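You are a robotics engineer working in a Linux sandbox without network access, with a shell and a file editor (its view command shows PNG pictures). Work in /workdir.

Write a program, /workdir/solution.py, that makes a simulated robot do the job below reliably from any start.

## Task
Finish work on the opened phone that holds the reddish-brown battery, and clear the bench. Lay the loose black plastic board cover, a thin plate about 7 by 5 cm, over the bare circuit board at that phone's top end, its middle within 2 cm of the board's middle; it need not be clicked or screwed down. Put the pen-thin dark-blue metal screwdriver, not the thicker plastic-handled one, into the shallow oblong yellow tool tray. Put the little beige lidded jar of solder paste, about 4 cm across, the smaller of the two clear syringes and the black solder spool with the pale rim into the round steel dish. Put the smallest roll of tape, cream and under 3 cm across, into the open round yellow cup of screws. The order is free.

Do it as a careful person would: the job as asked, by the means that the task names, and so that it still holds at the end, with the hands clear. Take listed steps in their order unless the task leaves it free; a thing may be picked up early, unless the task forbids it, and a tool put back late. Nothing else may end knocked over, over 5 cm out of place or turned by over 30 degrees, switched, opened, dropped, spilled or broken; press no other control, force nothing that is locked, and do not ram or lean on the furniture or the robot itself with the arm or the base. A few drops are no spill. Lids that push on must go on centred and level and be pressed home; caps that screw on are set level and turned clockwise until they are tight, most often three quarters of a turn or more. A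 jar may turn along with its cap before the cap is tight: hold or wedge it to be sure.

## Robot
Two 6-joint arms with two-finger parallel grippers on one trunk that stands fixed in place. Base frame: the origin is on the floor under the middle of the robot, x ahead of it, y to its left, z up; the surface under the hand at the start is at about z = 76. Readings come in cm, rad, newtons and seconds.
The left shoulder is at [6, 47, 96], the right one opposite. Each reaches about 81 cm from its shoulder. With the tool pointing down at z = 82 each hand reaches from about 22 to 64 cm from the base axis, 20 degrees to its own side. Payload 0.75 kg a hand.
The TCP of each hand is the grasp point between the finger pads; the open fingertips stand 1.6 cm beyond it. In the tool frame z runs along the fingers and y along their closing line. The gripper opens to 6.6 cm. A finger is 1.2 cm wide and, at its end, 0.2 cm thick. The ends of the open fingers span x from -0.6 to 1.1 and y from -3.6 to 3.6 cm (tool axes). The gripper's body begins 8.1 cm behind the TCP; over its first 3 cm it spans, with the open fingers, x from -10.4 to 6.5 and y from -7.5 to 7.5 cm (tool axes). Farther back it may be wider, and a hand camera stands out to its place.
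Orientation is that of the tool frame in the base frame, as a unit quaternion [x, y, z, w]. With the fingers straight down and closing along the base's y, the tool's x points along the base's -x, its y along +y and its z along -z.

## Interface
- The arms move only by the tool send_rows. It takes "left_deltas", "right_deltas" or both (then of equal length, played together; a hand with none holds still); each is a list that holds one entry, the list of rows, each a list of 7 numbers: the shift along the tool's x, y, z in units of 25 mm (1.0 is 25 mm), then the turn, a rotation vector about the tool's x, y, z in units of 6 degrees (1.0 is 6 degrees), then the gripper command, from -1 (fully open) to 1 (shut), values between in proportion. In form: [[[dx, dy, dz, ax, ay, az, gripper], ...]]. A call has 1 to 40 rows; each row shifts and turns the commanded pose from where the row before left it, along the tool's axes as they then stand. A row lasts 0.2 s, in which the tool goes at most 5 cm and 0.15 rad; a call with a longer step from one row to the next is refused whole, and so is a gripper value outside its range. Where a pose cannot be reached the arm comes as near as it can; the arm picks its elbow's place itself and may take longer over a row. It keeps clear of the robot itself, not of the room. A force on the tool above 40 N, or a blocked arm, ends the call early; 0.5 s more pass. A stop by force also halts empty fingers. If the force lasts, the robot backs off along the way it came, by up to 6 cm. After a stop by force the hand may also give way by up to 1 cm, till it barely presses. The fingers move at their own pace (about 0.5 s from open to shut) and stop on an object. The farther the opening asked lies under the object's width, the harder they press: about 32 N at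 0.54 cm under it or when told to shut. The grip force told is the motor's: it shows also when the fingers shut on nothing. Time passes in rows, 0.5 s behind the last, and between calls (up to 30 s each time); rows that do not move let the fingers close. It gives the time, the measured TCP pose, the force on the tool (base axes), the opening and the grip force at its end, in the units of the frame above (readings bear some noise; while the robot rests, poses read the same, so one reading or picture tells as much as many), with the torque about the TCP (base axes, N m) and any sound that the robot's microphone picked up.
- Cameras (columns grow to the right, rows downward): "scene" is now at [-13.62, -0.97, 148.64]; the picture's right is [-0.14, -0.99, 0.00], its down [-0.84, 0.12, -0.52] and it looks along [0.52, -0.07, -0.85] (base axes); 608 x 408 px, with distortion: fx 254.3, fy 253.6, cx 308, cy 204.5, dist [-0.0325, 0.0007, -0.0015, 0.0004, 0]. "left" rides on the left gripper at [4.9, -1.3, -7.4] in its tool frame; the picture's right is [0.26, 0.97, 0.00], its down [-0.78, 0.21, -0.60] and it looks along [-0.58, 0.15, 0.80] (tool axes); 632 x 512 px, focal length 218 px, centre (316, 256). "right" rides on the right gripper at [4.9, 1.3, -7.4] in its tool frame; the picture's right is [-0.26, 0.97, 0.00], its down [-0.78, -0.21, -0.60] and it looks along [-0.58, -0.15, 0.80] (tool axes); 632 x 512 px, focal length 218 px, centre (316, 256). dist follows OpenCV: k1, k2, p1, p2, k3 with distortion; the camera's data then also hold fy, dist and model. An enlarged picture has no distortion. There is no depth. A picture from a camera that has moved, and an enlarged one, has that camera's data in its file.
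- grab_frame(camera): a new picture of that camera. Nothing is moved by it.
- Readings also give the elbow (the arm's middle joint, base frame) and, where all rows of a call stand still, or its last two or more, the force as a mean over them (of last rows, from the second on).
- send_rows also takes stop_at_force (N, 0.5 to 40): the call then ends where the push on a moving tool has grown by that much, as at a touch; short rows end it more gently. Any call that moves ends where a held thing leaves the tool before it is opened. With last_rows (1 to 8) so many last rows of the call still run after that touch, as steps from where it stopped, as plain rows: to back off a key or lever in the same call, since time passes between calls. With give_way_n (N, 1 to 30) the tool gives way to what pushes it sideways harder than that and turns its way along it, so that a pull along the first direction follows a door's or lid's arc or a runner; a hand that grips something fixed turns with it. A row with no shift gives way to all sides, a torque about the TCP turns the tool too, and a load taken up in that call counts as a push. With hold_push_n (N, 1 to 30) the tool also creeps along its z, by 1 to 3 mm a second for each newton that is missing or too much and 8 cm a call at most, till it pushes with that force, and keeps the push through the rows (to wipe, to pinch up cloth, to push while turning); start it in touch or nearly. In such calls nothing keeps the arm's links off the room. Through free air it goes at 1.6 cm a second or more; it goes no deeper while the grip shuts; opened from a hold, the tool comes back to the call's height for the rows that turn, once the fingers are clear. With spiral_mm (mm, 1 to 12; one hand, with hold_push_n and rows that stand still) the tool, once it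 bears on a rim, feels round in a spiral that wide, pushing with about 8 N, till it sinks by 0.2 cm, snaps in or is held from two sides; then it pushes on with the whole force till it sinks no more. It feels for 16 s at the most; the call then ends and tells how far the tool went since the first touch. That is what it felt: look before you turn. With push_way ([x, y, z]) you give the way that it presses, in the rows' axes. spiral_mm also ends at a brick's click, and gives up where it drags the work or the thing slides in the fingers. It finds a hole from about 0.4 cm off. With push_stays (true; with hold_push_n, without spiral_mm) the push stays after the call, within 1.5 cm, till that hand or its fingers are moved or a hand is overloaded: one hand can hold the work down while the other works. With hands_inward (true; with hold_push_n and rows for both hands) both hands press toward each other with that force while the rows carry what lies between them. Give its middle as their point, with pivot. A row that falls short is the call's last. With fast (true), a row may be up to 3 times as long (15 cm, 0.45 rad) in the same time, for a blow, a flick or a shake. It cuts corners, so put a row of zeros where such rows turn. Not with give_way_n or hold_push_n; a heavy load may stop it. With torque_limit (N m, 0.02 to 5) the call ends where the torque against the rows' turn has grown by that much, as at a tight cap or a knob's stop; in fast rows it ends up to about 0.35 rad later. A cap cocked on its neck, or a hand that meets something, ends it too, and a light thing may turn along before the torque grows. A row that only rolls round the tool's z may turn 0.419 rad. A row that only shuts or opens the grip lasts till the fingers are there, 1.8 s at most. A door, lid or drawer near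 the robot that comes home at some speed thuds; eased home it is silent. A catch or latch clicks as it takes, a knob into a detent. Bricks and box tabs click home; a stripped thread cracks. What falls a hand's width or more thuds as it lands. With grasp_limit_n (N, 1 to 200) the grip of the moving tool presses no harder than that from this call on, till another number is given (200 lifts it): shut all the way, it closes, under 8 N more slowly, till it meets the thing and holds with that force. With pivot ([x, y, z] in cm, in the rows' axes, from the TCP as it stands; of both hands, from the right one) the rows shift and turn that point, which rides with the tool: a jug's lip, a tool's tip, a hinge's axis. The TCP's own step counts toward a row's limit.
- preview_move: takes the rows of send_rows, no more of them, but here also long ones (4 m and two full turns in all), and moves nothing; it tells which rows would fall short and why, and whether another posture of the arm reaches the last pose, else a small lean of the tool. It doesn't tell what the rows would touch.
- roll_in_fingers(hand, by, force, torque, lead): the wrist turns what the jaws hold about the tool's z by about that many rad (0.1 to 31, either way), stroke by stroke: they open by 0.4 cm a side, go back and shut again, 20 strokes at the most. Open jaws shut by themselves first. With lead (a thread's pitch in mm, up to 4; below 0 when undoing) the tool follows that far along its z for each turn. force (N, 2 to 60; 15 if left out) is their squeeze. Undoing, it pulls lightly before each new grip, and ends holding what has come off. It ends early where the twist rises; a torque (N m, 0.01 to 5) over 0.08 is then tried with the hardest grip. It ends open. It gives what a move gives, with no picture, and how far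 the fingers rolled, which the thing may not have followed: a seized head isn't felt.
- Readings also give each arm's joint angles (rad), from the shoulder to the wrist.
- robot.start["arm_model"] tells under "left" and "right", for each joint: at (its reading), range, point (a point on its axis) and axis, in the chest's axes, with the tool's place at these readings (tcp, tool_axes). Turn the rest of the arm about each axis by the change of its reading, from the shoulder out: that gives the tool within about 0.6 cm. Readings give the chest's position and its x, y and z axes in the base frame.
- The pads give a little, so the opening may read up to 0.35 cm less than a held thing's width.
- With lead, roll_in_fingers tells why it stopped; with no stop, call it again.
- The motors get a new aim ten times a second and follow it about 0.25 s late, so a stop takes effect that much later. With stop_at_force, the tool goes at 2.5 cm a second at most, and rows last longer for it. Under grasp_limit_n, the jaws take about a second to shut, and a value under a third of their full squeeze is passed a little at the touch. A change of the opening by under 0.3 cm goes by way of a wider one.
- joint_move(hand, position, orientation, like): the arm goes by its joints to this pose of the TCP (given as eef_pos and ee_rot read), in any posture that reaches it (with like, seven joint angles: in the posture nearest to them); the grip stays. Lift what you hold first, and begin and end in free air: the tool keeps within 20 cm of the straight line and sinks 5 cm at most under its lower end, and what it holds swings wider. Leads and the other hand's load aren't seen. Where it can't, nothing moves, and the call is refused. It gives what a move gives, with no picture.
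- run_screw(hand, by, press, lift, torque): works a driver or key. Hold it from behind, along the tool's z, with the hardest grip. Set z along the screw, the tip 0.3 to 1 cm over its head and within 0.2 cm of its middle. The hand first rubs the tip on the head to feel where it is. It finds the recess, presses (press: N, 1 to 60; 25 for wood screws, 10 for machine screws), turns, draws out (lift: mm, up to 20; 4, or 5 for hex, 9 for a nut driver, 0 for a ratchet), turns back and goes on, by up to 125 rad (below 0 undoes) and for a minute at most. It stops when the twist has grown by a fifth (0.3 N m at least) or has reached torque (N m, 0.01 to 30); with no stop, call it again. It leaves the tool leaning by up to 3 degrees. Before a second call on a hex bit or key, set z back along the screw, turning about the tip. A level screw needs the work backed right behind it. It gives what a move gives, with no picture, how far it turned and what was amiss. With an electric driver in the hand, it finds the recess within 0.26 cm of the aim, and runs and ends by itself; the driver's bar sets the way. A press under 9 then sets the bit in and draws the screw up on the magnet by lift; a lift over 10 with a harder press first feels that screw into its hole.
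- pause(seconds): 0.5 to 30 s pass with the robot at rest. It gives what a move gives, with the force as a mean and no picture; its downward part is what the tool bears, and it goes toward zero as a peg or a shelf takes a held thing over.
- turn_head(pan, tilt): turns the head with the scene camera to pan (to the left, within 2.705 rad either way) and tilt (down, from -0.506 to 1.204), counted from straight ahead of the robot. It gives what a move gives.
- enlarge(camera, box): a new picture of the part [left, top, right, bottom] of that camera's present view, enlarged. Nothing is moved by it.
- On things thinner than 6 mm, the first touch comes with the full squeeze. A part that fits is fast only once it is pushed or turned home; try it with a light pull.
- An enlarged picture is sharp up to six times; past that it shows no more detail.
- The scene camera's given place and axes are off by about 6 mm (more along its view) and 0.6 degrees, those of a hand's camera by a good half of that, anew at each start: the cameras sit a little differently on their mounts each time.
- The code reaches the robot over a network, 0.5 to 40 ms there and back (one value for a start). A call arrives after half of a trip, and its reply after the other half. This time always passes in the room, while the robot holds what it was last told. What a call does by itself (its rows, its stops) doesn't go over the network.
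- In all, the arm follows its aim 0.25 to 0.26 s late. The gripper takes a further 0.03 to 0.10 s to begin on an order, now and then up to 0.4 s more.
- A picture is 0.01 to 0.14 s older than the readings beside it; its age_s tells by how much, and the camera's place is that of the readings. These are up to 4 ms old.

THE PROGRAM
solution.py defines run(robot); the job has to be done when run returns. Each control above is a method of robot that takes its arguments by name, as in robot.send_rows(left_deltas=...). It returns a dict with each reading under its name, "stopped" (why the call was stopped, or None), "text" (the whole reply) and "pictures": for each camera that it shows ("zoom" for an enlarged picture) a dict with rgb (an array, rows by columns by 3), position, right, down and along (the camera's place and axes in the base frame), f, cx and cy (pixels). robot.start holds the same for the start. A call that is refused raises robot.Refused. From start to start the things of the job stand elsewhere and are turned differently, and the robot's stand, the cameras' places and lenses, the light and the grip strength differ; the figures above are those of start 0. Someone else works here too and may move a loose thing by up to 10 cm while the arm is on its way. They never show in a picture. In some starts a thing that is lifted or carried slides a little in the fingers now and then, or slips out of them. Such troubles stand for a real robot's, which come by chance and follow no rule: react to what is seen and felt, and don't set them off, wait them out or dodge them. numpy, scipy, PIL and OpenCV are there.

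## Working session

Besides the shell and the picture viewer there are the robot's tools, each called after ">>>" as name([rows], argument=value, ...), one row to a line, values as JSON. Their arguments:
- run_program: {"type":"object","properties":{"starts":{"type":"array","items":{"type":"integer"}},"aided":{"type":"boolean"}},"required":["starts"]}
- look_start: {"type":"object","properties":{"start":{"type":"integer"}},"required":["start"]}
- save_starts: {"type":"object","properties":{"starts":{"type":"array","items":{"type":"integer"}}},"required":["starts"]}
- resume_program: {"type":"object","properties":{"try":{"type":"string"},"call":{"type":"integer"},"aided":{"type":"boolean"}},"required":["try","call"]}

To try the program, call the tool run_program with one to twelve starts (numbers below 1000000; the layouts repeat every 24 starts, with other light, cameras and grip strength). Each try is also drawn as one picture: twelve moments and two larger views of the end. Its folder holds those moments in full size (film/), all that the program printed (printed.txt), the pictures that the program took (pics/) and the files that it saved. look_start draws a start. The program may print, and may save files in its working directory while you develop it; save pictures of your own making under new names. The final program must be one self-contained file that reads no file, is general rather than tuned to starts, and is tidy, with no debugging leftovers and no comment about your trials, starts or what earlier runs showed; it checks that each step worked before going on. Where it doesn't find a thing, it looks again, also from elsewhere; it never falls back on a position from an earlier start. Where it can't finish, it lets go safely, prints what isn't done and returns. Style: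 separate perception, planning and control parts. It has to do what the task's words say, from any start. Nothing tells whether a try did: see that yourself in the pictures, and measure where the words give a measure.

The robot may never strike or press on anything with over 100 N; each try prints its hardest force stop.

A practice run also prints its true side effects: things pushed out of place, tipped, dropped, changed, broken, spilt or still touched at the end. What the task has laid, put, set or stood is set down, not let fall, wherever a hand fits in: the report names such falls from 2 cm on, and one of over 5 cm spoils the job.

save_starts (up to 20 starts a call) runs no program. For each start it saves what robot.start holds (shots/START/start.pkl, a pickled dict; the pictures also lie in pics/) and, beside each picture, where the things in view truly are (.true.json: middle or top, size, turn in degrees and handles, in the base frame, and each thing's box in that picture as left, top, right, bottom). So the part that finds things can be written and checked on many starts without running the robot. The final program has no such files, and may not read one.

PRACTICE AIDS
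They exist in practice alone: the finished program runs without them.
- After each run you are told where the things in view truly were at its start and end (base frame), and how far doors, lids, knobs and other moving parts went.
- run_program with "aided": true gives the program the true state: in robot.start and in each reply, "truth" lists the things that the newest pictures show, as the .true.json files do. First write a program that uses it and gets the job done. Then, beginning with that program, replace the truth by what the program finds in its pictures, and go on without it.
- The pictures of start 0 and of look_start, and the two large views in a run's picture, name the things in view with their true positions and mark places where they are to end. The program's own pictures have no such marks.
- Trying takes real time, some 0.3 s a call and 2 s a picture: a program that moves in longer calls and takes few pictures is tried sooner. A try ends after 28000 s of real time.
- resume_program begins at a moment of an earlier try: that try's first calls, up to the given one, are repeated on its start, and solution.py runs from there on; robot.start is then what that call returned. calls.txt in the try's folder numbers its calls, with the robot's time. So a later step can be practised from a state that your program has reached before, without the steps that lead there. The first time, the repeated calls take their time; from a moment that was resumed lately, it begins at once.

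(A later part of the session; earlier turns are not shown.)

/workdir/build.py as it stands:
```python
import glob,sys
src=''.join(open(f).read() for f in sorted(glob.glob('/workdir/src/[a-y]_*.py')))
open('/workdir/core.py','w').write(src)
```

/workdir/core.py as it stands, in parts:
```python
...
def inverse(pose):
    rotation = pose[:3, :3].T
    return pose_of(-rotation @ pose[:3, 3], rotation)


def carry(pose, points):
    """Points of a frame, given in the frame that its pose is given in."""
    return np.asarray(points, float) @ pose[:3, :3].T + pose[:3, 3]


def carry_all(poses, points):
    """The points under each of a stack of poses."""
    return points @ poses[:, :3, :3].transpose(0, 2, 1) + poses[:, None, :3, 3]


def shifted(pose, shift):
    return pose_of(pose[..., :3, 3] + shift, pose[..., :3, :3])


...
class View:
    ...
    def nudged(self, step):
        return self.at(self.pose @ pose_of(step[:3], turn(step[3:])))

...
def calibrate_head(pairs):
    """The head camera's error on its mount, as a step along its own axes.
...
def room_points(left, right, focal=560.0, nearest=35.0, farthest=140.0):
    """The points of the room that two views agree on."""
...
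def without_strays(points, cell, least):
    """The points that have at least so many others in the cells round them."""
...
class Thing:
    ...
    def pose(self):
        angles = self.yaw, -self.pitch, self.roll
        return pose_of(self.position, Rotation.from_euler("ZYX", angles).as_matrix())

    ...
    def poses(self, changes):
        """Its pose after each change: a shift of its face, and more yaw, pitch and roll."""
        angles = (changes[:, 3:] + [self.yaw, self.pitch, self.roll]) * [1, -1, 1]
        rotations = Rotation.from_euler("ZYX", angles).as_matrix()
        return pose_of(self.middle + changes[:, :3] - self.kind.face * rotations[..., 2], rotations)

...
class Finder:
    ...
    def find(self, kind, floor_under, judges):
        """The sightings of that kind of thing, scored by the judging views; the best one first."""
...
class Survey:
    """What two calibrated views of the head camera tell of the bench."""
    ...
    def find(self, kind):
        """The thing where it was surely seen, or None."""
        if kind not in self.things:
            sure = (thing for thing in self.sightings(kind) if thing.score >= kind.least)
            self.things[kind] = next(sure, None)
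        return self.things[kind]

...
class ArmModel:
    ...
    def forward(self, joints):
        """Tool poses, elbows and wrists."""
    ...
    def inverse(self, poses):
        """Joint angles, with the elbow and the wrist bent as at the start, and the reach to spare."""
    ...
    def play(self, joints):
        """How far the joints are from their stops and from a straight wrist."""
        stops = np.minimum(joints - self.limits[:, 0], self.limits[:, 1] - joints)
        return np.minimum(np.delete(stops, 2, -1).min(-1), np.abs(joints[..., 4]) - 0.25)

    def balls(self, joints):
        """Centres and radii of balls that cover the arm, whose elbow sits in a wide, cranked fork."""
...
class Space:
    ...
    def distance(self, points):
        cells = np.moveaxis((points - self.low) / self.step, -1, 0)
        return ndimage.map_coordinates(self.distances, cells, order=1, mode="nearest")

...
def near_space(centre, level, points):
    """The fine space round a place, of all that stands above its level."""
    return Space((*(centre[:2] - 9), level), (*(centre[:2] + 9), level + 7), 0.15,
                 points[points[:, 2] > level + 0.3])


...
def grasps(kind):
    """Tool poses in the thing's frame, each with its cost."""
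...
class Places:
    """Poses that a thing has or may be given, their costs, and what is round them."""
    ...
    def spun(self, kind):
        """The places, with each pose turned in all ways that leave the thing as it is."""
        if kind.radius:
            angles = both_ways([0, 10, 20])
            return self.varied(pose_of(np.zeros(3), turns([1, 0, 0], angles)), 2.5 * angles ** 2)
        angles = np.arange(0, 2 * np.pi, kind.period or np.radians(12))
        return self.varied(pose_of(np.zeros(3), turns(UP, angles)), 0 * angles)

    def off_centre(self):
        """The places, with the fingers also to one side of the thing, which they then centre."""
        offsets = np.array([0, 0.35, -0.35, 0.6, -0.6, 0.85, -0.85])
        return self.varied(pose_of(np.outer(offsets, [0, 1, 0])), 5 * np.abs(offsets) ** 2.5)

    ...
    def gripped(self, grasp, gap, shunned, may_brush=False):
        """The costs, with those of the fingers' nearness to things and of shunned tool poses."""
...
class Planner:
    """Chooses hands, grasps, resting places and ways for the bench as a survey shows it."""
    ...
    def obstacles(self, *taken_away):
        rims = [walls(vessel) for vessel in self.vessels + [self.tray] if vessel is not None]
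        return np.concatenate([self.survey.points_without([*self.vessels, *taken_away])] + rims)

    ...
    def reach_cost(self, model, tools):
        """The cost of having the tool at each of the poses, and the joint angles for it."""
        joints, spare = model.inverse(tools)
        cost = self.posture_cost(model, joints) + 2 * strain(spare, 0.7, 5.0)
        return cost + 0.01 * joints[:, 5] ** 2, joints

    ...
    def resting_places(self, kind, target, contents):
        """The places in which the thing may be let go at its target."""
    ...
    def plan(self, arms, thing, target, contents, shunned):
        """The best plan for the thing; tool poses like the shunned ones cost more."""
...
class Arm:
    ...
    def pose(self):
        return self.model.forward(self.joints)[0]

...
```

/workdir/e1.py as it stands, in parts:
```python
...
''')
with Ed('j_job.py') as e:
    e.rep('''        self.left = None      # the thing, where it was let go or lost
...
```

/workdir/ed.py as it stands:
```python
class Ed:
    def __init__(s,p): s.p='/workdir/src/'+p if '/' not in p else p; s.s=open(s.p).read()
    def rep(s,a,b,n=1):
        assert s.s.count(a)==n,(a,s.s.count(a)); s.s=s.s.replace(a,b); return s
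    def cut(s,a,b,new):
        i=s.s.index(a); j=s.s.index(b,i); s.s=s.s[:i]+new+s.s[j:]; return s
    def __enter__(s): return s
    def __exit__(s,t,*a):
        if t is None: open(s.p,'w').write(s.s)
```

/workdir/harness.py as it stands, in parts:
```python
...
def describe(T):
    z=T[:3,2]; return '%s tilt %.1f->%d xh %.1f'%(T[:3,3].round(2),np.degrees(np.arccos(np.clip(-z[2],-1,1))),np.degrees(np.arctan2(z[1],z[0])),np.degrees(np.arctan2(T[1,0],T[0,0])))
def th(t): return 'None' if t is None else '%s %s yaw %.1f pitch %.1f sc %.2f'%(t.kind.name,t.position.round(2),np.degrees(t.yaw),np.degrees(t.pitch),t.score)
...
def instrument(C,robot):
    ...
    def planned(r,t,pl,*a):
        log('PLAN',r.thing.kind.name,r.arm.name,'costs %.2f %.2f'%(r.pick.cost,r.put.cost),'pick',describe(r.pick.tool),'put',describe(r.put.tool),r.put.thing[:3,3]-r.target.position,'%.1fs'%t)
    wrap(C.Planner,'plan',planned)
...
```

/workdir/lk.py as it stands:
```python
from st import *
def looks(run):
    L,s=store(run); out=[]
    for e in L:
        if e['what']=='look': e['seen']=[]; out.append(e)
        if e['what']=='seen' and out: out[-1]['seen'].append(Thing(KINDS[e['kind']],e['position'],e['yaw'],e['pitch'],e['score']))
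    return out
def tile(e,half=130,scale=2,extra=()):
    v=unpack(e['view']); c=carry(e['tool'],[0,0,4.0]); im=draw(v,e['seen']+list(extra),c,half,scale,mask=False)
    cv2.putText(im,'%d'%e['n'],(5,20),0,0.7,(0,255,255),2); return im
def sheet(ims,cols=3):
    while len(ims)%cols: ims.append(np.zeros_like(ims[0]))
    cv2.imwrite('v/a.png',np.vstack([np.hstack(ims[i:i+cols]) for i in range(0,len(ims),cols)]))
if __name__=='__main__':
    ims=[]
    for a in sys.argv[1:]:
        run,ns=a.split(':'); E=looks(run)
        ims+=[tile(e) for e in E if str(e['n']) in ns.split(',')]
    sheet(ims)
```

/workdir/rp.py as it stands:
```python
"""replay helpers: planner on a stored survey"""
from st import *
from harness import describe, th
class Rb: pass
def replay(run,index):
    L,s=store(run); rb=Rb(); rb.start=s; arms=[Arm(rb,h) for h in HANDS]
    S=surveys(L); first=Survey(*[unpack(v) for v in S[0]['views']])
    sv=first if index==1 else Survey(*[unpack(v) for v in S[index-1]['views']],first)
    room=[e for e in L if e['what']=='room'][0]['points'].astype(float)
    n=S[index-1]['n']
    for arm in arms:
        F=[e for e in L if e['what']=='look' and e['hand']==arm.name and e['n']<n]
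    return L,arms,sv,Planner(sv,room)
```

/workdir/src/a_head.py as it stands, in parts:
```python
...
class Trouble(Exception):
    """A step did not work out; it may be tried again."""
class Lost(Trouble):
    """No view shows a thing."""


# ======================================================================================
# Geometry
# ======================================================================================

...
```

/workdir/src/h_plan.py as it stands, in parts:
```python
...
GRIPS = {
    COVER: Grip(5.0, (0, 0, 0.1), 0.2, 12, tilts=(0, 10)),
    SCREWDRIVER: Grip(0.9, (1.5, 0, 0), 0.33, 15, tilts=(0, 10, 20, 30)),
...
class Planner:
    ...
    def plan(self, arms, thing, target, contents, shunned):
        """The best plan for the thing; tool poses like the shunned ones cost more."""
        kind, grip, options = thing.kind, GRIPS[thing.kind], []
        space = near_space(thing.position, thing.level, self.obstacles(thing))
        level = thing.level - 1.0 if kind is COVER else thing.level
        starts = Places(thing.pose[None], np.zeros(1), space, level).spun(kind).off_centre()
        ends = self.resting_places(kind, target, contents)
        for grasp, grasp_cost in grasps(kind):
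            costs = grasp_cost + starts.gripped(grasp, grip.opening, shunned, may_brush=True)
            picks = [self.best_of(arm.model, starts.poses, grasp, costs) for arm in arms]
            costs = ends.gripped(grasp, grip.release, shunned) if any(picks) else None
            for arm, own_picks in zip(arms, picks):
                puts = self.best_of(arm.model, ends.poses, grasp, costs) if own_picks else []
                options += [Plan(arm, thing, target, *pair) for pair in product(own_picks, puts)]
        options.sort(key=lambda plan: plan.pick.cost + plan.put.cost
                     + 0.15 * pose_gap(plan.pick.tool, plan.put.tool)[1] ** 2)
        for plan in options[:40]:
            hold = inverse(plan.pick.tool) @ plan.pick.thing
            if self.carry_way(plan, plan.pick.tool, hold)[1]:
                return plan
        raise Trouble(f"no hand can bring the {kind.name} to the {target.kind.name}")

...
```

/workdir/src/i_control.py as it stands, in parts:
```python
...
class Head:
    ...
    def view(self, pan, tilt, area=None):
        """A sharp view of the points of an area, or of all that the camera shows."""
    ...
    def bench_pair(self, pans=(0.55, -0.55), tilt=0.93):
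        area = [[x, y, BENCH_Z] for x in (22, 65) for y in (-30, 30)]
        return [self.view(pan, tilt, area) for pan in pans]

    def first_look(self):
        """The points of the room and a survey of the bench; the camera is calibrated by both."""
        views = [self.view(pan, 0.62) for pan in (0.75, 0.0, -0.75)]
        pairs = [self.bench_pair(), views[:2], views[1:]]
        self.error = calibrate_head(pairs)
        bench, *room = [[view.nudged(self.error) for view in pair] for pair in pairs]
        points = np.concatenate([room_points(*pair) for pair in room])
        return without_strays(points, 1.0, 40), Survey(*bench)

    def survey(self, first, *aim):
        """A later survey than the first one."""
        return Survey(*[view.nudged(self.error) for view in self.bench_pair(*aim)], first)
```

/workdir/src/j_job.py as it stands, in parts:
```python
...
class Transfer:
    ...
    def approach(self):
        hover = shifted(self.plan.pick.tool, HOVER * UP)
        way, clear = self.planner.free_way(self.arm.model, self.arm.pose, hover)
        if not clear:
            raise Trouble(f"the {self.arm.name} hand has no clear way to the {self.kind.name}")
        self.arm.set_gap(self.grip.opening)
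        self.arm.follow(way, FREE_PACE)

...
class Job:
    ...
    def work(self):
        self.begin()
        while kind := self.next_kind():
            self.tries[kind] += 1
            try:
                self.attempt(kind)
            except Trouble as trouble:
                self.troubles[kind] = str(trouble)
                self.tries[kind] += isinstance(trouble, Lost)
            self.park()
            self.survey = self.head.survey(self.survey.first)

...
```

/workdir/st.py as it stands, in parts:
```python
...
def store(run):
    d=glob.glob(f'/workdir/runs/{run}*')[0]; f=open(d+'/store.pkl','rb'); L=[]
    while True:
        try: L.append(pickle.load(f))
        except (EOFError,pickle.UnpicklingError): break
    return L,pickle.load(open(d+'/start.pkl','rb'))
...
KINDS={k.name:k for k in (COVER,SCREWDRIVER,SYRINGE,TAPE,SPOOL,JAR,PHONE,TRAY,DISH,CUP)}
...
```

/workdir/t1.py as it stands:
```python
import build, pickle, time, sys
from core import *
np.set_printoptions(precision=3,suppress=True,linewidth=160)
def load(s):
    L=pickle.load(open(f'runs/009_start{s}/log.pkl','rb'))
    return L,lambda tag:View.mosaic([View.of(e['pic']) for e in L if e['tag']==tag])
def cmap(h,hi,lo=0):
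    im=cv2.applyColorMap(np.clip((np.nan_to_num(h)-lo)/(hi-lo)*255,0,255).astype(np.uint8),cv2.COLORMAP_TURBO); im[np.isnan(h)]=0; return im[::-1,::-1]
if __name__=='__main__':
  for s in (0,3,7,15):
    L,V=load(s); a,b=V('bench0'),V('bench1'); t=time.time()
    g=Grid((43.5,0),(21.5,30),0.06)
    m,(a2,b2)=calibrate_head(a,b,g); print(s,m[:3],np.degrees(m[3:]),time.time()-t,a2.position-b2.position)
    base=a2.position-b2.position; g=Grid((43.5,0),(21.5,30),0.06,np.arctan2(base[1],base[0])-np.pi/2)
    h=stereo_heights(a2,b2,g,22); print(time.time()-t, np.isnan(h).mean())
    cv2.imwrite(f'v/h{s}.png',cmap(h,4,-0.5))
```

```bash
cd /workdir && for f in runs/01[5-9]_*/log.txt; do awk -v f=$(basename $(dirname $f)) '/ATTEMPT/{k=$3" "$4" "$5} k~/cover/&&/grip .*\(0, /{if(!s[k]++)printf "%s %s %s %s z %s tilt %s |", f,$(NF-1000>0?1:8),$9,$10,$12,$14} k~/cover/&&/inhand/&&!t[k]++{printf " %s %s %s %s %s %s",$5,$6,$7,$8,$(NF-1),$NF} k~/cover/&&/STOPPED/{printf " STOP"} END{print ""}' $f; done
```

```text
015_start40 4.95 10.4 [30.11 z 77.5 tilt tilt | [ 0.26 -0. 1.49] -125.0 1
015_start41 5.02 9.9 [29.95 z 77.59] tilt 9.9->90 | [ 0.3 -0.09 1.59] -125.0 0
015_start42 5.01 10.5 [30.13 z 77.58] tilt 9.7->90 | [ 0.33 -0.08 1.48] -124.0 0
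015_start43 4.99 9.7 [29.95 z 77.52] tilt 9.6->89 | [0.39 0.15 1.54] expected -125.0 0
015_start44 5.0 10.9 [29.85 z 77.65] tilt 9.6->89 | [0.32 0.08 1.61] expected -125.0 0
015_start45 4.97 9.7 [29.92 z 77.62] tilt 8.9->85 | [0.64 0.16 1.6 ] -126.0 0
015_start46 4.98 9.6 [29.8 z 77.55] tilt 9.7->88 | [0.59 0.12 1.51] expected -126.0 0
015_start47 4.98 11.1 [29.98 z 77.71] tilt 10.4->89 | [ 0.4 -0.13 1.5 -126.0 0
018_start48 4.99 10.6 [29.96 z 77.65] tilt 9.7->89 | [ 0.4 -0.16 1.61] -124.0 0
018_start49 5.02 10.0 [29.93 z 77.69] tilt 9.8->88 | STOP
018_start50 4.98 9.1 [29.87 z 77.6 tilt tilt | [0.35 0.09 1.56] expected -125.0 0
018_start51 4.97 11.5 [29.88 z 77.7 tilt tilt | [ 0.33 -0.11 1.58] -126.0 1
018_start52 5.02 10.0 [29.68 z 77.56] tilt 9.7->90 | [0.26 0.06 1.56] expected -125.0 1
018_start53 4.96 11.1 [29.82 z 77.51] tilt 9.4->90 | [ 0.48 -0.14 1.5 -125.0 0
018_start54 4.98 11.3 [29.81 z 77.5 tilt tilt | STOP [-0. -0.05 0.93] expected -125.0 5
018_start55 4.99 9.7 [30.01 z 77.62] tilt 10.9->87 | [ 0.51 -0.02 1.43] -125.0 0
019_start56 5.03 9.5 [30.03 z 77.72] tilt 10.8->88 | STOP
019_start57 4.97 10.1 [29.96 z 77.58] tilt 9.3->87 | STOP
019_start58 4.99 9.4 [30.33 z 77.7 tilt tilt | [0.67 0.08 1.12] expected -126.0 6
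019_start59 5.01 12.6 [29.71 z 77.54] tilt 0.2->-124 | [ 0.11 -0.02 1.61] -124.0 0
019_start60 4.99 10.1 [29.98 z 77.51] tilt 10.1->89 |
019_start61 4.99 10.0 [29.88 z 77.59] tilt 9.6->89 | [ 0.56 -0.04 1.49] -127.0 1
019_start62 4.98 10.2 [29.88 z 77.57] tilt 9.2->88 |
019_start75 4.98 9.2 [29.95 z 77.62] tilt 10.2->88 | STOP [ 0.36 -0.08 1.49] -125.0 0
```

```bash
cd /workdir && cat > t48.py <<'E'
import glob,re,numpy as np
np.set_printoptions(precision=2,suppress=True,floatmode='fixed')
for f in sorted(glob.glob('runs/01[5-9]_*/log.txt')+glob.glob('runs/02*/log.txt')):
    out=[]
    for l in open(f):
        if 'ATTEMPT' in l: k=l.split('ATTEMPT')[1].split('rss')[0].split(); k=k[-2][:5]+k[-1]
        if 'STOPPED' in l and 'left the tool' in l: out.append(k+' SLIP')
        if 'inhand' in l:
            a,b=[np.array(x.split(),float) for x in re.findall(r'\[([^\]]*)\]',l)[1:3]]; d=a-b
            out.append('%s %+.1f %+.1f t%s'%(k,d[0],d[2],l.split()[-1]))
    print(f[5:8]+f[14:16],' | '.join(out))
E
python3 t48.py
```

```text
01540 cover1 -0.1 +0.0 t1 | screw1 +0.3 -0.0 t10 | roll1 -0.1 -0.0 t19 | syrin1 -0.4 +0.1 t44 | jar1 -0.1 +0.1 t1 | spool1 -0.2 -0.1 t1
01541 cover1 -0.1 +0.0 t0 | screw1 +0.2 -0.1 t11 | roll1 +0.1 +0.4 t18 | syrin1 +0.3 +0.1 t4 | jar1 SLIP | jar2 -0.1 -0.0 t0 | spool2 +0.2 -0.5 t1
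01542 cover1 -0.0 -0.1 t0 | screw1 +0.2 +0.0 t5 | roll1 -0.1 +0.1 t12 | syrin1 +0.1 -0.1 t26 | jar1 -0.1 +0.1 t1 | spool1 -0.5 +0.0 t1
01543 cover1 -0.0 +0.0 t0 | screw1 +0.1 +0.0 t3 | roll1 -0.2 +0.6 t18 | syrin1 +0.2 +0.1 t4 | jar1 -0.1 +0.0 t0 | spool1 -0.4 -0.1 t1
01544 cover1 -0.2 -0.1 t0 | screw1 +0.1 -0.0 t11 | roll1 -0.0 +0.0 t18 | syrin1 +0.1 +0.2 t53 | jar1 +0.0 +0.1 t0 | spool1 -0.2 +0.2 t0
01545 cover1 -0.3 -0.1 t0 | screw2 -0.2 +0.0 t9 | roll1 -0.2 -0.0 t12 | syrin1 +0.1 +0.1 t31 | jar1 +0.1 -0.0 t0 | spool1 -0.4 -0.1 t1
01546 cover1 +0.1 -0.0 t0 | screw1 +0.1 +0.0 t4 | roll1 -0.2 +0.2 t12 | syrin1 +0.2 +0.1 t30 | jar1 -0.1 +0.0 t1 | spool1 -0.5 -0.1 t1
01547 cover1 -0.0 -0.1 t0 | screw2 +0.1 +0.0 t1 | roll1 -0.1 +0.1 t12 | syrin1 +0.2 +0.1 t20 | jar1 +0.0 +0.0 t0 | spool1 -0.3 -0.2 t0
01848 cover1 -0.1 -0.0 t0 | screw1 +0.2 -0.0 t10
01849 cover1 SLIP | screw1 +0.1 +0.1 t7 | roll1 +0.1 +0.4 t16 | syrin1 +0.3 +0.1 t3 | jar1 +0.1 +0.1 t1 | spool1 -0.3 -0.4 t0
01850 cover1 -0.2 -0.1 t0 | screw1 +0.2 -0.1 t9 | roll1 -0.0 +0.2 t15 | syrin1 -0.2 +0.1 t26 | jar1 +0.1 -0.0 t1 | spool1 -0.5 -0.1 t1
01851 cover1 -0.2 +0.1 t1 | screw1 +0.1 +0.1 t1 | roll1 -0.2 +0.1 t25 | syrin1 -0.0 +0.2 t11 | jar1 -0.2 -0.0 t1 | spool1 SLIP | spool4 -0.4 -0.3 t0
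01852 cover1 -0.1 +0.0 t1 | screw1 +0.0 +0.1 t9 | roll1 -0.1 +0.1 t18 | syrin2 -0.0 +0.1 t30 | jar1 +0.1 +0.0 t1 | spool1 -0.6 -0.1 t1
01853 cover1 -0.1 -0.0 t0 | screw1 +0.3 +0.1 t10 | roll1 -0.2 +0.1 t13 | syrin1 +0.2 +0.1 t1 | jar1 +0.0 +0.0 t0 | spool1 -0.3 -0.1 t0
01854 cover1 SLIP | cover2 -0.2 -0.2 t5 | screw1 SLIP | screw2 +0.0 +0.0 t93 | roll1 -0.2 +0.3 t25 | syrin1 +0.3 +0.1 t33 | jar1 -0.1 +0.0 t0 | spool1 -0.4 -0.0 t0
01855 cover1 -0.3 +0.0 t0 | screw1 +0.2 +0.1 t1 | roll1 -0.1 +0.2 t18 | syrin1 +0.2 +0.1 t10 | jar1 +0.0 +0.1 t0 | spool1 -0.6 -0.6 t1
01956 roll2 -0.0 -0.2 t18 | cover2 SLIP
01957 screw2 +0.1 +0.0 t90 | roll2 -0.1 -0.1 t18 | cover1 SLIP
01958 roll2 +0.1 -0.4 t14 | cover2 +0.1 -0.4 t6
01959 roll2 +0.1 -0.2 t18 | cover2 -0.1 +0.0 t0
01960 roll2 +0.2 -0.1 t11 | syrin2 -0.2 +0.0 t21
01961 roll2 +0.1 -0.4 t29 | cover2 +0.1 -0.2 t1
01962 roll2 -0.1 -0.0 t41
01975 screw2 -0.1 -0.2 t178 | roll2 +0.2 +0.1 t20 | cover1 SLIP | cover2 -0.2 +0.0 t0
02063 syrin1 +0.1 +0.2 t6 | spool4 +0.5 -0.6 t2
02064 syrin1 +0.2 +0.2 t4
02065 syrin1 +0.2 +0.4 t34 | jar2 +0.0 +0.0 t1 | spool3 -0.5 -0.5 t3
02066 syrin1 +0.3 +0.2 t13 | jar2 +0.0 +0.2 t5 | spool2 SLIP | spool3 -0.6 -0.1 t3
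02067 syrin1 -0.2 +0.1 t29 | spool2 +0.2 -0.2 t0
```

```bash
cd /workdir && rm slip.txt && echo "cover" > only.txt && sed -i 's/COVER: Grip(5.0, (0, 0, 0.1), 0.2, 12,/COVER: Grip(5.0, (0, 0, 0.1), 0.2, 28,/' src/h_plan.py && python3 build.py
```

```text
(no output)
```

>>> run_program(starts=[49,54], aided=true)

```text
start 49: the program ran to its end; ended at 185 s after 142 calls; force stops 0; side effects: none; picture: runs/021_start49/film.png
truly, at the start (base frame, cm): board cover middle [30.0, 4.0, 76.1], turned -90.0 degrees; opened phone middle [38.8, 10.8, 76.4], turned -125.0 degrees; solder paste jar middle [26.5, 12.0, 77.4], turned -90.0 degrees; steel dish middle [28.0, -8.9, 77.8], turned -173.0 degrees; precision screwdriver middle [40.2, 0.4, 76.5], turned 68.0 degrees; tool tray middle [41.8, -8.6, 76.7], turned -90.0 degrees; solder spool middle [54.6, 0.9, 77.5], turned -90.0 degrees; small tape roll middle [36.4, 0.4, 76.5], turned -89.0 degrees; screw cup middle [41.2, 23.7, 77.7], turned -90.0 degrees; earbud wire middle [36.9, 30.0, 110.2]; earbud middle [37.0, 29.8, 104.9], turned -92.0 degrees; neckband pod middle [36.8, 30.0, 117.2], turned -180.0 degrees; neckband pod middle [33.1, 31.1, 102.9], turned 138.0 degrees; neckband earphones middle [34.2, 30.7, 118.6]; charging cable middle [40.8, 34.0, 104.4]; charging cable middle [47.0, 31.3, 109.8]
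truly, at the end (base frame, cm): board cover middle [30.0, 4.0, 76.1], turned -90.0 degrees; opened phone middle [38.8, 10.8, 76.4], turned -125.0 degrees; solder paste jar middle [26.5, 12.0, 77.4], turned -90.0 degrees; steel dish middle [28.0, -8.9, 77.8], turned -173.0 degrees; precision screwdriver middle [40.2, 0.4, 76.5], turned 68.0 degrees; tool tray middle [41.8, -8.6, 76.7], turned -90.0 degrees; small syringe middle [50.8, 0.3, 77.5], turned -88.0 degrees; solder spool middle [54.6, 0.9, 77.5], turned -90.0 degrees; small tape roll middle [36.4, 0.4, 76.5], turned -89.0 degrees; screw cup middle [41.2, 23.7, 77.7], turned -90.0 degrees; neckband pod middle [33.1, 31.1, 102.9], turned 138.0 degrees; earbud middle [37.0, 29.8, 104.9], turned -92.0 degrees; neckband earphones middle [34.2, 30.7, 118.6]; earbud wire middle [36.9, 30.0, 110.2]; iron cord middle [26.2, -21.3, 75.6]; lid middle [26.5, 12.0, 78.5], turned -90.0 degrees
truly, parts that move: heat dial turns from -110 (shut) to 110 (open) degrees: -110 at the start, -110 to -110 on the way, -110 at the end; station power switch turns from 12 (shut) to -12 (open) degrees: 12 at the start, 12 to 12 on the way, 12 at the end
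Not done: the board cover to the opened phone (no hand can bring the board cover to the opened phone).
[8]

start 54: the program ran to its end; ended at 108 s after 80 calls; force stops 0; side effects: none; picture: runs/021_start54/film.png
truly, at the start (base frame, cm): board cover middle [30.0, 4.0, 76.1], turned -90.0 degrees; opened phone middle [38.8, 10.8, 76.4], turned -125.0 degrees; solder paste jar middle [26.5, 12.0, 77.4], turned -90.0 degrees; steel dish middle [28.3, -5.7, 77.8], turned -5.0 degrees; precision screwdriver middle [40.2, 0.4, 76.5], turned 68.0 degrees; tool tray middle [41.8, -8.6, 76.7], turned -90.0 degrees; small syringe middle [50.8, 0.3, 77.5], turned -88.0 degrees; solder spool middle [54.6, 0.9, 77.5], turned -90.0 degrees; small tape roll middle [36.4, 0.3, 76.5], turned -89.0 degrees; screw cup middle [41.2, 23.7, 77.7], turned -90.0 degrees; earbud middle [37.0, 29.8, 104.9], turned -92.0 degrees; neckband pod middle [33.1, 31.0, 102.9], turned 138.0 degrees; earbud wire middle [36.9, 30.0, 110.2]; lid middle [39.2, -15.7, 80.5], turned 75.0 degrees; charging cable middle [40.8, 34.0, 104.4]; flux tub middle [39.2, -15.7, 79.4], turned 75.0 degrees
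truly, at the end (base frame, cm): board cover middle [42.9, 7.6, 76.7], turned -125.0 degrees; opened phone middle [38.9, 11.0, 76.4], turned -124.0 degrees; solder paste jar middle [26.5, 12.0, 77.4], turned -90.0 degrees; steel dish middle [28.3, -5.7, 77.8], turned -5.0 degrees; precision screwdriver middle [40.2, 0.4, 76.5], turned 68.0 degrees; tool tray middle [41.8, -8.6, 76.7], turned -90.0 degrees; small syringe middle [50.8, 0.3, 77.5], turned -88.0 degrees; solder spool middle [54.6, 0.9, 77.5], turned -90.0 degrees; small tape roll middle [36.4, 0.3, 76.5], turned -89.0 degrees; screw cup middle [41.2, 23.7, 77.7], turned -90.0 degrees; neckband pod middle [33.1, 31.0, 102.9], turned 138.0 degrees; iron cord middle [26.2, -21.4, 75.6]; lid middle [26.5, 12.0, 78.5], turned -90.0 degrees; charging cable middle [40.8, 34.0, 104.4]; soldering iron middle [31.2, -38.4, 78.6], turned -110.0 degrees; phone plug middle [31.2, 29.6, 76.3], turned 2.0 degrees
truly, parts that move: right bench drawer slides from 0 (shut) to 277 (open) mm: 0 at the start, 0 to 0 on the way, 0 at the end; phone power key slides from 0 (shut) to 1 (open) mm: -0 at the start, -0 to -0 on the way, -0 at the end; syringe plunger slides from 0 (shut) to 25 (open) mm: -0 at the start, -0 to -0 on the way, -0 at the end
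All six things are in their places.
[1]
```

```bash
cd /workdir; head -22 runs/021_start49/log.txt | cut -c1-200; grep -E "PLAN|grip|inhand" runs/021_start54/log.txt | tail -8 | cut -c1-200; cat > t49.py <<'E'
from rp import *
L,arms,sv,pl=replay(sys.argv[1],int(sys.argv[2])); k=[v for n,v in KINDS.items() if sys.argv[3] in n][0]
thing=sv.find(k); tg=sv.find(TARGETS[k]); print(th(thing),th(tg))
ends=pl.resting_places(k,tg,[]); print('ends',ends.costs.round(2))
ob=pl.obstacles(tg); ob=ob[ob[:,2]>tg.level+0.7]; loc=carry(inverse(ends.poses[10]),ob); m=(np.abs(loc[:,0])<4.2)&(np.abs(loc[:,1])<3.5); print(m.sum(),loc[m][::max(1,m.sum()//15)].round(2))
for g,c in grasps(k): print(ends.gripped(g,GRIPS[k].release,[]).min())
E
python3 t49.py 021_start49 1 cover
```

```text
[2 3]   grip left (6.6,) -> 6.6 0.0 [ 31.02  16.82 110.42] tilt 0.7->128 xh 179.7 F [0.7, -0.5, -1.6]
[4 4]   grip left (4.6,) -> 4.59 0.0 [ 31.    16.81 110.43] tilt 0.7->141 xh 179.7 F [1.0, -0.5, -2.4]
[6 5]   grip left (2.2,) -> 2.2 0.2 [ 30.98  16.8  110.44] tilt 0.7->141 xh 179.7 F [1.3, -1.3, -1.5]
[7 5] mount left [-0.17 -0.24 -0.11] 10.9s
[8 21]   move left [  3.  26. 104.] tilt 0.0->81 xh 82.6 off [0.07 0.1  0.25] [-0.7  0.1  0.1] F [0.8, -9.4, 5.8] gap 2.2
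[10 22]   grip right (6.6,) -> 6.61 0.2 [ 32.98 -12.95 102.75] tilt 0.6->-126 xh 180.0 F [0.8, 3.3, -0.6]
[12 24]   grip right (4.6,) -> 4.61 0.0 [ 33.04 -12.98 102.73] tilt 0.6->-111 xh 180.0 F [6.5, 6.6, 4.7]
[14 25]   grip right (2.2,) -> 2.21 0.0 [ 33.03 -12.98 102.74] tilt 0.6->-126 xh 180.0 F [1.0, 2.7, -0.2]
[15 25] mount right [-0.12 -0.33 -0.14] 9.7s
[16 39]   move right [  3. -26. 104.] tilt 0.0->98 xh -82.6 off [ 0.05 -0.1   0.35] [ 0.9  0.3 -0.2] F [1.3, 10.2, 6.3] gap 2.21
[46 50] SURVEY 1 gain [0.81 0.81 0.86] 1.3s
[46 50] head error [-0.39  0.35 -0.49 -0.   -0.    0.01] 505235 9.5s
[46 50]   found1 tool tray [41.65 -8.47 76.  ] yaw -0.3 pitch 0.0 sc 0.57 [0.57]
[46 50]   found1 steel dish [27.89 -8.79 76.  ] yaw 0.0 pitch 0.0 sc 0.78 [0.78]
[46 50]   found1 screw cup [41.08 23.7  76.  ] yaw 0.0 pitch 0.0 sc 0.27 [0.27, 0.17]
[46 50]   found1 board cover [29.89  4.1  76.  ] yaw 90.4 pitch 0.0 sc 0.58 [0.58, 0.19]
[46 50]   found1 opened phone [38.71 10.82 76.  ] yaw 325.1 pitch 0.0 sc 0.57 [0.57, 0.37]
[46 50] ATTEMPT board cover 1 rss 237 peak 253
[46 50] TROUBLE in plan : no hand can bring the board cover to the opened phone
[46 50] TROUBLE in attempt : no hand can bring the board cover to the opened phone
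[58 72] SURVEY 2 gain [0.81 0.81 0.86] 1.4s
[58 72]   found tool tray [41.65 -8.47 76.  ] yaw -0.3 pitch 0.0 sc 0.58 [0.58]
[10 21]   grip right (6.6,) -> 6.57 0.0 [ 33.81 -10.51  98.27] tilt 0.5->-134 xh -179.9 F [5.9, 8.7, 2.2]
[12 22]   grip right (4.6,) -> 4.61 0.0 [ 33.82 -10.49  98.26] tilt 0.4->-123 xh -179.9 F [6.5, 9.1, 3.1]
[14 24]   grip right (2.2,) -> 2.22 0.1 [ 33.78 -10.52  98.16] tilt 0.5->-134 xh -179.9 F [8.5, 11.7, 4.1]
[46 49] PLAN board cover left costs 0.48 0.74 pick [29.97  3.41 77.37] tilt 10.0->89 xh 90.0 put [42.35  6.92 78.57] tilt 10.0->55 xh 55.1 [ 3.9  -3.33  1.2 ] 1.5s
[47 68]   grip left (6.5,) -> 6.5 0.1 [  2.93  26.34 104.29] tilt 0.8->-93 xh 82.6 F [0.8, -1.1, -1.8]
[55 81]   grip left (0, 28) -> 4.91 30.7 [30.14  3.51 77.55] tilt 10.0->90 xh 89.5 F [1.6, -4.3, 12.4]
[58 87]   inhand true [0.27 0.   1.5 ] expected [ 0.25 -0.    1.51] -126.0 1
[65 95]   grip left (5.55,) -> 5.53 0.0 [42.54  7.01 78.93] tilt 10.0->54 xh 54.9 F [3.9, -3.0, 0.3]
board cover [29.89  4.1  76.  ] yaw 90.4 pitch 0.0 sc 0.58 opened phone [38.71 10.82 76.  ] yaw 325.1 pitch 0.0 sc 0.57
ends [0.69 0.69 0.79 0.79 0.91 0.91 1.05 1.05 1.21 1.21 1.41 1.41 1.62 1.62 1.87 1.87 2.11 2.11 2.4  2.4  2.66 2.66]
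15 [[ 4.16  3.21 -0.19]
 [ 4.15  2.82 -0.12]
 [ 4.1   2.69 -0.06]
 [ 4.2   2.75 -0.07]
 [ 4.08  2.52 -0.06]
 [ 4.18  2.58 -0.08]
 [ 4.17  2.41 -0.1 ]
 [ 4.13  2.08 -0.1 ]
 [ 4.15  1.68 -0.2 ]
 [ 4.13  1.51 -0.21]
 [ 4.16  0.9  -0.25]
 [ 4.12 -0.59 -0.21]
 [ 4.13 -0.62 -0.09]
 [ 4.16 -0.66 -0.01]
 [ 4.19 -0.71  0.06]]
0.6948603391647339
0.6948603391647339
0.6948603391647339
0.6948603391647339
0.6948603391647339
0.6948603391647339
```

```bash
cd /workdir && cat > t49.py <<'E'
from rp import *
L,arms,sv,pl=replay(sys.argv[1],int(sys.argv[2])); k=[v for n,v in KINDS.items() if sys.argv[3] in n][0]
thing=sv.find(k); tg=sv.find(TARGETS[k]); print(th(thing),th(tg))
cw=Planner.carry_way
def spy(s,plan,start,hold):
    r=cw(s,plan,start,hold); c,j=s.reach_cost(plan.arm.model,r[0])
    print(plan.arm.name,'%.2f %.2f'%(plan.pick.cost,plan.put.cost),describe(plan.pick.tool),r[1],(r[0][::3,2,3]-76).round(1),np.isinf(c).nonzero()[0]); return r
Planner.carry_way=spy
try: pl.plan(arms,thing,tg,[],[])
except Trouble as e: print(e)
E
python3 t49.py 021_start49 1 cover | head -20
```

```text
board cover [29.89  4.1  76.  ] yaw 90.4 pitch 0.0 sc 0.58 opened phone [38.71 10.82 76.  ] yaw 325.1 pitch 0.0 sc 0.57
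no hand can bring the board cover to the opened phone
```

```bash
cd /workdir && cat > t50.py <<'E'
from rp import *
L,arms,sv,pl=replay(sys.argv[1],int(sys.argv[2])); k=[v for n,v in KINDS.items() if sys.argv[3] in n][0]
thing=sv.find(k); tg=sv.find(TARGETS[k]); grip=GRIPS[k]
space=near_space(thing.position,thing.level,pl.obstacles(thing)); starts=Places(thing.pose[None],np.zeros(1),space,thing.level-1).spun(k).off_centre(); ends=pl.resting_places(k,tg,[])
def parts(model,tools):
    j,spare=model.inverse(tools); c,r=model.balls(j); hand=carry_all(model.forward(j)[0],HAND_BALLS[:,:3])
    d=pl.space.distance(c)-r; h=pl.space.distance(hand)-HAND_BALLS[:,3]
    return 'arm %.1f(%d) %s hand %.1f(%d) %s play %.2f spare %.1f'%(d.min(),d.argmin(),c[0,d.argmin()].round(0),h.min(),h.argmin(),hand[0,h.argmin()].round(0),model.play(j)[0],spare[0])
for g,c in grasps(k):
    cs=starts.gripped(g,grip.opening,[],True); ce=ends.gripped(g,grip.release,[]); print(cs.min(),ce.min())
    for arm in arms:
        for P,cc in ((starts,cs),(ends,ce)):
            t=P.poses[np.argmin(cc)][None]@g; print('  ',arm.name,parts(arm.model,t),'|',parts(arm.model,shifted(t,5*UP)))
E
python3 t50.py 021_start49 1 cover | head -16
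```

```text
0.0 0.6948603391647339
   left arm 5.3(5) [ 22.  26. 113.] hand 2.7(6) [29. -2. 85.] play 0.35 spare 8.5 | arm 5.6(11) [ 19.  31. 118.] hand 6.6(6) [29. -2. 90.] play 0.36 spare 8.2
   left arm 0.6(5) [ 26.  29. 111.] hand 6.7(5) [40.  2. 86.] play 0.33 spare 5.9 | arm 1.7(5) [ 26.  30. 113.] hand 11.7(5) [40.  2. 91.] play 0.40 spare 5.4
   right arm 13.7(19) [28. -2. 99.] hand 2.7(6) [29. -2. 85.] play 0.35 spare 7.2 | arm 17.6(19) [ 28.  -2. 104.] hand 6.6(6) [29. -2. 90.] play 0.44 spare 6.8
   right arm 8.1(3) [ 24. -22.  93.] hand 6.7(5) [39.  0. 86.] play -0.12 spare -1.8 | arm 10.2(3) [ 24. -22.  95.] hand 11.2(6) [37.  1. 90.] play -0.04 spare -2.2
0.0 0.6948603391647339
   left arm 3.5(11) [ 19.  34. 120.] hand 3.6(5) [29. 10. 85.] play 0.49 spare 14.4 | arm 3.3(11) [ 18.  36. 121.] hand 8.0(0) [24.  6. 92.] play 0.61 spare 14.0
   left arm -1.0(13) [ 27.  27. 110.] hand 5.5(5) [45. 13. 86.] play 0.38 spare 7.3 | arm -0.7(13) [ 27.  27. 112.] hand 9.8(5) [45. 13. 91.] play 0.46 spare 6.8
   right arm 12.9(18) [27.  1. 98.] hand 3.6(5) [29. 10. 85.] play 0.06 spare 1.1 | arm 15.0(18) [ 27.   1. 103.] hand 8.0(0) [24.  6. 92.] play 0.11 spare 0.8
   right arm 8.0(3) [ 24. -22.  93.] hand 6.4(5) [40.  6. 85.] play -0.12 spare -8.5 | arm 10.0(3) [ 24. -22.  95.] hand 10.8(5) [40.  6. 90.] play -0.07 spare -8.8
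0.0 0.6948603391647339
   left arm 4.7(11) [ 19.  32. 119.] hand 4.2(6) [29. -0. 85.] play 0.42 spare 11.8 | arm 3.9(11) [ 18.  34. 120.] hand 7.9(6) [29. -0. 90.] play 0.42 spare 11.4
   left arm 0.6(12) [ 24.  28. 111.] hand 7.4(4) [38. 11. 88.] play 0.37 spare 6.7 | arm 0.6(13) [ 26.  26. 112.] hand 10.8(9) [48. 14. 95.] play 0.44 spare 6.3
   right arm 14.1(19) [28.  1. 99.] hand 4.2(6) [29. -0. 85.] play 0.23 spare 3.8 | arm 16.4(19) [ 28.   1. 103.] hand 7.9(6) [29. -0. 90.] play 0.30 spare 3.5
   right arm 8.1(3) [ 24. -22.  93.] hand 7.0(6) [36. -0. 86.] play -0.11 spare -5.5 | arm 10.2(3) [ 24. -22.  95.] hand 10.5(6) [36. -0. 91.] play -0.04 spare -5.9
0.0 0.6948603391647339
```

```bash
cd /workdir && cat > t51.py <<'E'
from st import *
from lk import sheet
ims=[]
for run in sys.argv[1:]:
    L,s=store(run); P=[e for e in L if e['what']=='room'][0]['points'].astype(float); P=P[(P[:,2]>88)&(P[:,0]>10)]
    im=np.zeros((600,420,3),np.uint8); P=P[np.argsort(P[:,2])]
    u=np.clip((60-P[:,1])*3.5,0,419).astype(int); v=np.clip((85-P[:,0])*8,0,599).astype(int)
    im[v,u]=cv2.applyColorMap(np.clip((P[:,2]-88)*5.5,0,255).astype(np.uint8)[:,None],cv2.COLORMAP_JET)[:,0]
    for x in (20,30,40,50): cv2.putText(im,str(x),(2,(85-x)*8),0,0.4,(255,255,255))
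    for y in (-30,0,30): cv2.putText(im,str(y),(int((60-y)*3.5),595),0,0.4,(255,255,255))
    cv2.putText(im,run,(100,560),0,0.5,(255,255,255)); ims.append(im)
    Q=P[(P[:,0]<31)&(P[:,2]>100)]; print(run,len(Q),Q[::max(1,len(Q)//6)].round(0).tolist())
sheet(ims,3)
E
python3 t51.py 021_start49 018_start49 021_start54
```

```text
021_start49 22624 [[30.0, 38.0, 100.0], [30.0, 39.0, 109.0], [27.0, 38.0, 118.0], [28.0, 38.0, 124.0], [26.0, 38.0, 130.0], [23.0, 40.0, 134.0], [28.0, 40.0, 138.0]]
018_start49 22859 [[26.0, 39.0, 100.0], [24.0, 39.0, 109.0], [28.0, 38.0, 117.0], [24.0, 38.0, 124.0], [29.0, 38.0, 130.0], [29.0, 38.0, 134.0], [24.0, 40.0, 138.0]]
021_start54 19353 [[28.0, 38.0, 100.0], [28.0, 38.0, 111.0], [23.0, 41.0, 117.0], [24.0, 38.0, 123.0], [29.0, 38.0, 128.0], [24.0, 38.0, 133.0], [30.0, 40.0, 138.0]]
```

View /workdir/v/a.png

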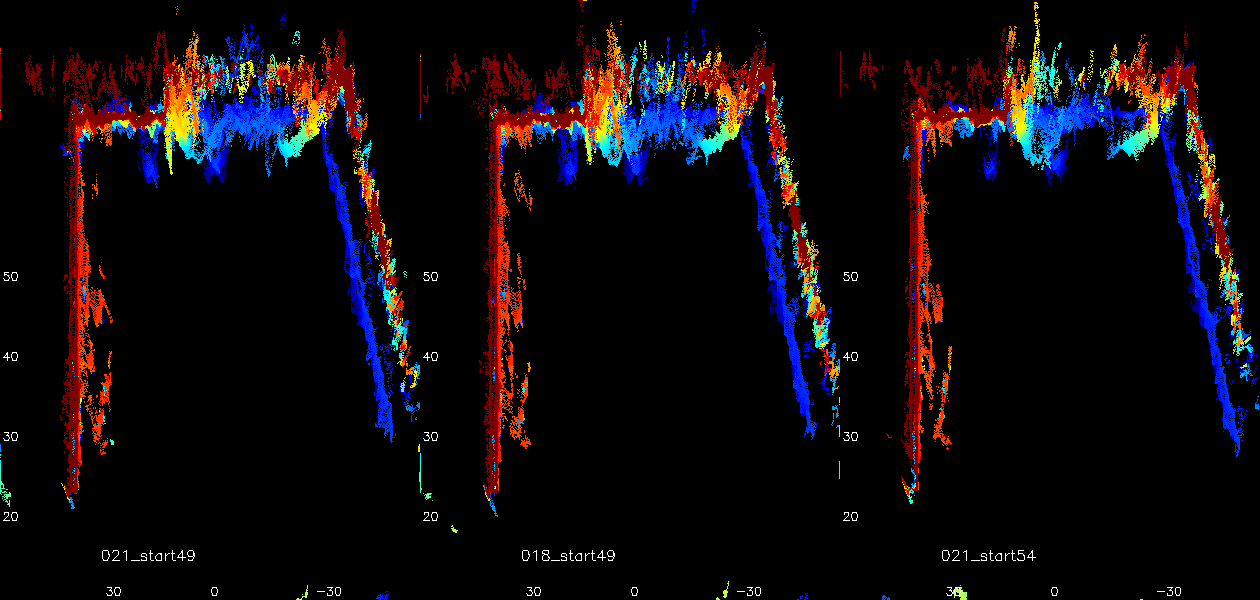

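```bash
cd /workdir && cat > e3.py <<'E'
from ed import Ed
with Ed('a_head.py') as e:
    e.rep('''    """No view shows a thing."""
''','''    """No view shows a thing."""


class Blocked(Trouble):
    """The room, as it was seen, leaves an arm no way."""
''')
with Ed('h_plan.py') as e:
    e.rep('raise Trouble(f"no hand can bring','raise Blocked(f"no hand can bring')
with Ed('i_control.py') as e:
    e.cut('    def first_look','    def survey(self, first','''    def room_pairs(self, pan=0.0):
        views = [self.view(pan + aside, 0.62) for aside in (0.75, 0.0, -0.75)]
        return [views[:2], views[1:]]

    def calibrated(self, pair):
        return [view.nudged(self.error) for view in pair]

    def room(self, pairs):
        """The points of the room."""
        points = np.concatenate([room_points(*self.calibrated(pair)) for pair in pairs])
        return without_strays(points, 1.0, 40)

    def first_look(self):
        """The room and a survey of the bench; the camera is calibrated by the views of both."""
        room, bench = self.room_pairs(), self.bench_pair()
        self.error = calibrate_head([bench, *room])
        return self.room(room), Survey(*self.calibrated(bench))

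''')
    e.rep("Survey(*[view.nudged(self.error) for view in self.bench_pair(*aim)], first)","Survey(*self.calibrated(self.bench_pair(*aim)), first)")
with Ed('j_job.py') as e:
    e.rep('raise Trouble(f"the {self.arm.name} hand has no clear','raise Blocked(f"the {self.arm.name} hand has no clear')
    e.rep('''                self.tries[kind] += isinstance(trouble, Lost)
''','''                if isinstance(trouble, Lost):
                    self.tries[kind] += 1
                if isinstance(trouble, Blocked):   # perhaps by a stray of the stereo matching
                    self.room = self.head.room(self.head.room_pairs(0.03 * self.tries[kind]))
''')
E
python3 e3.py && python3 build.py
```

```text
(no output)
```

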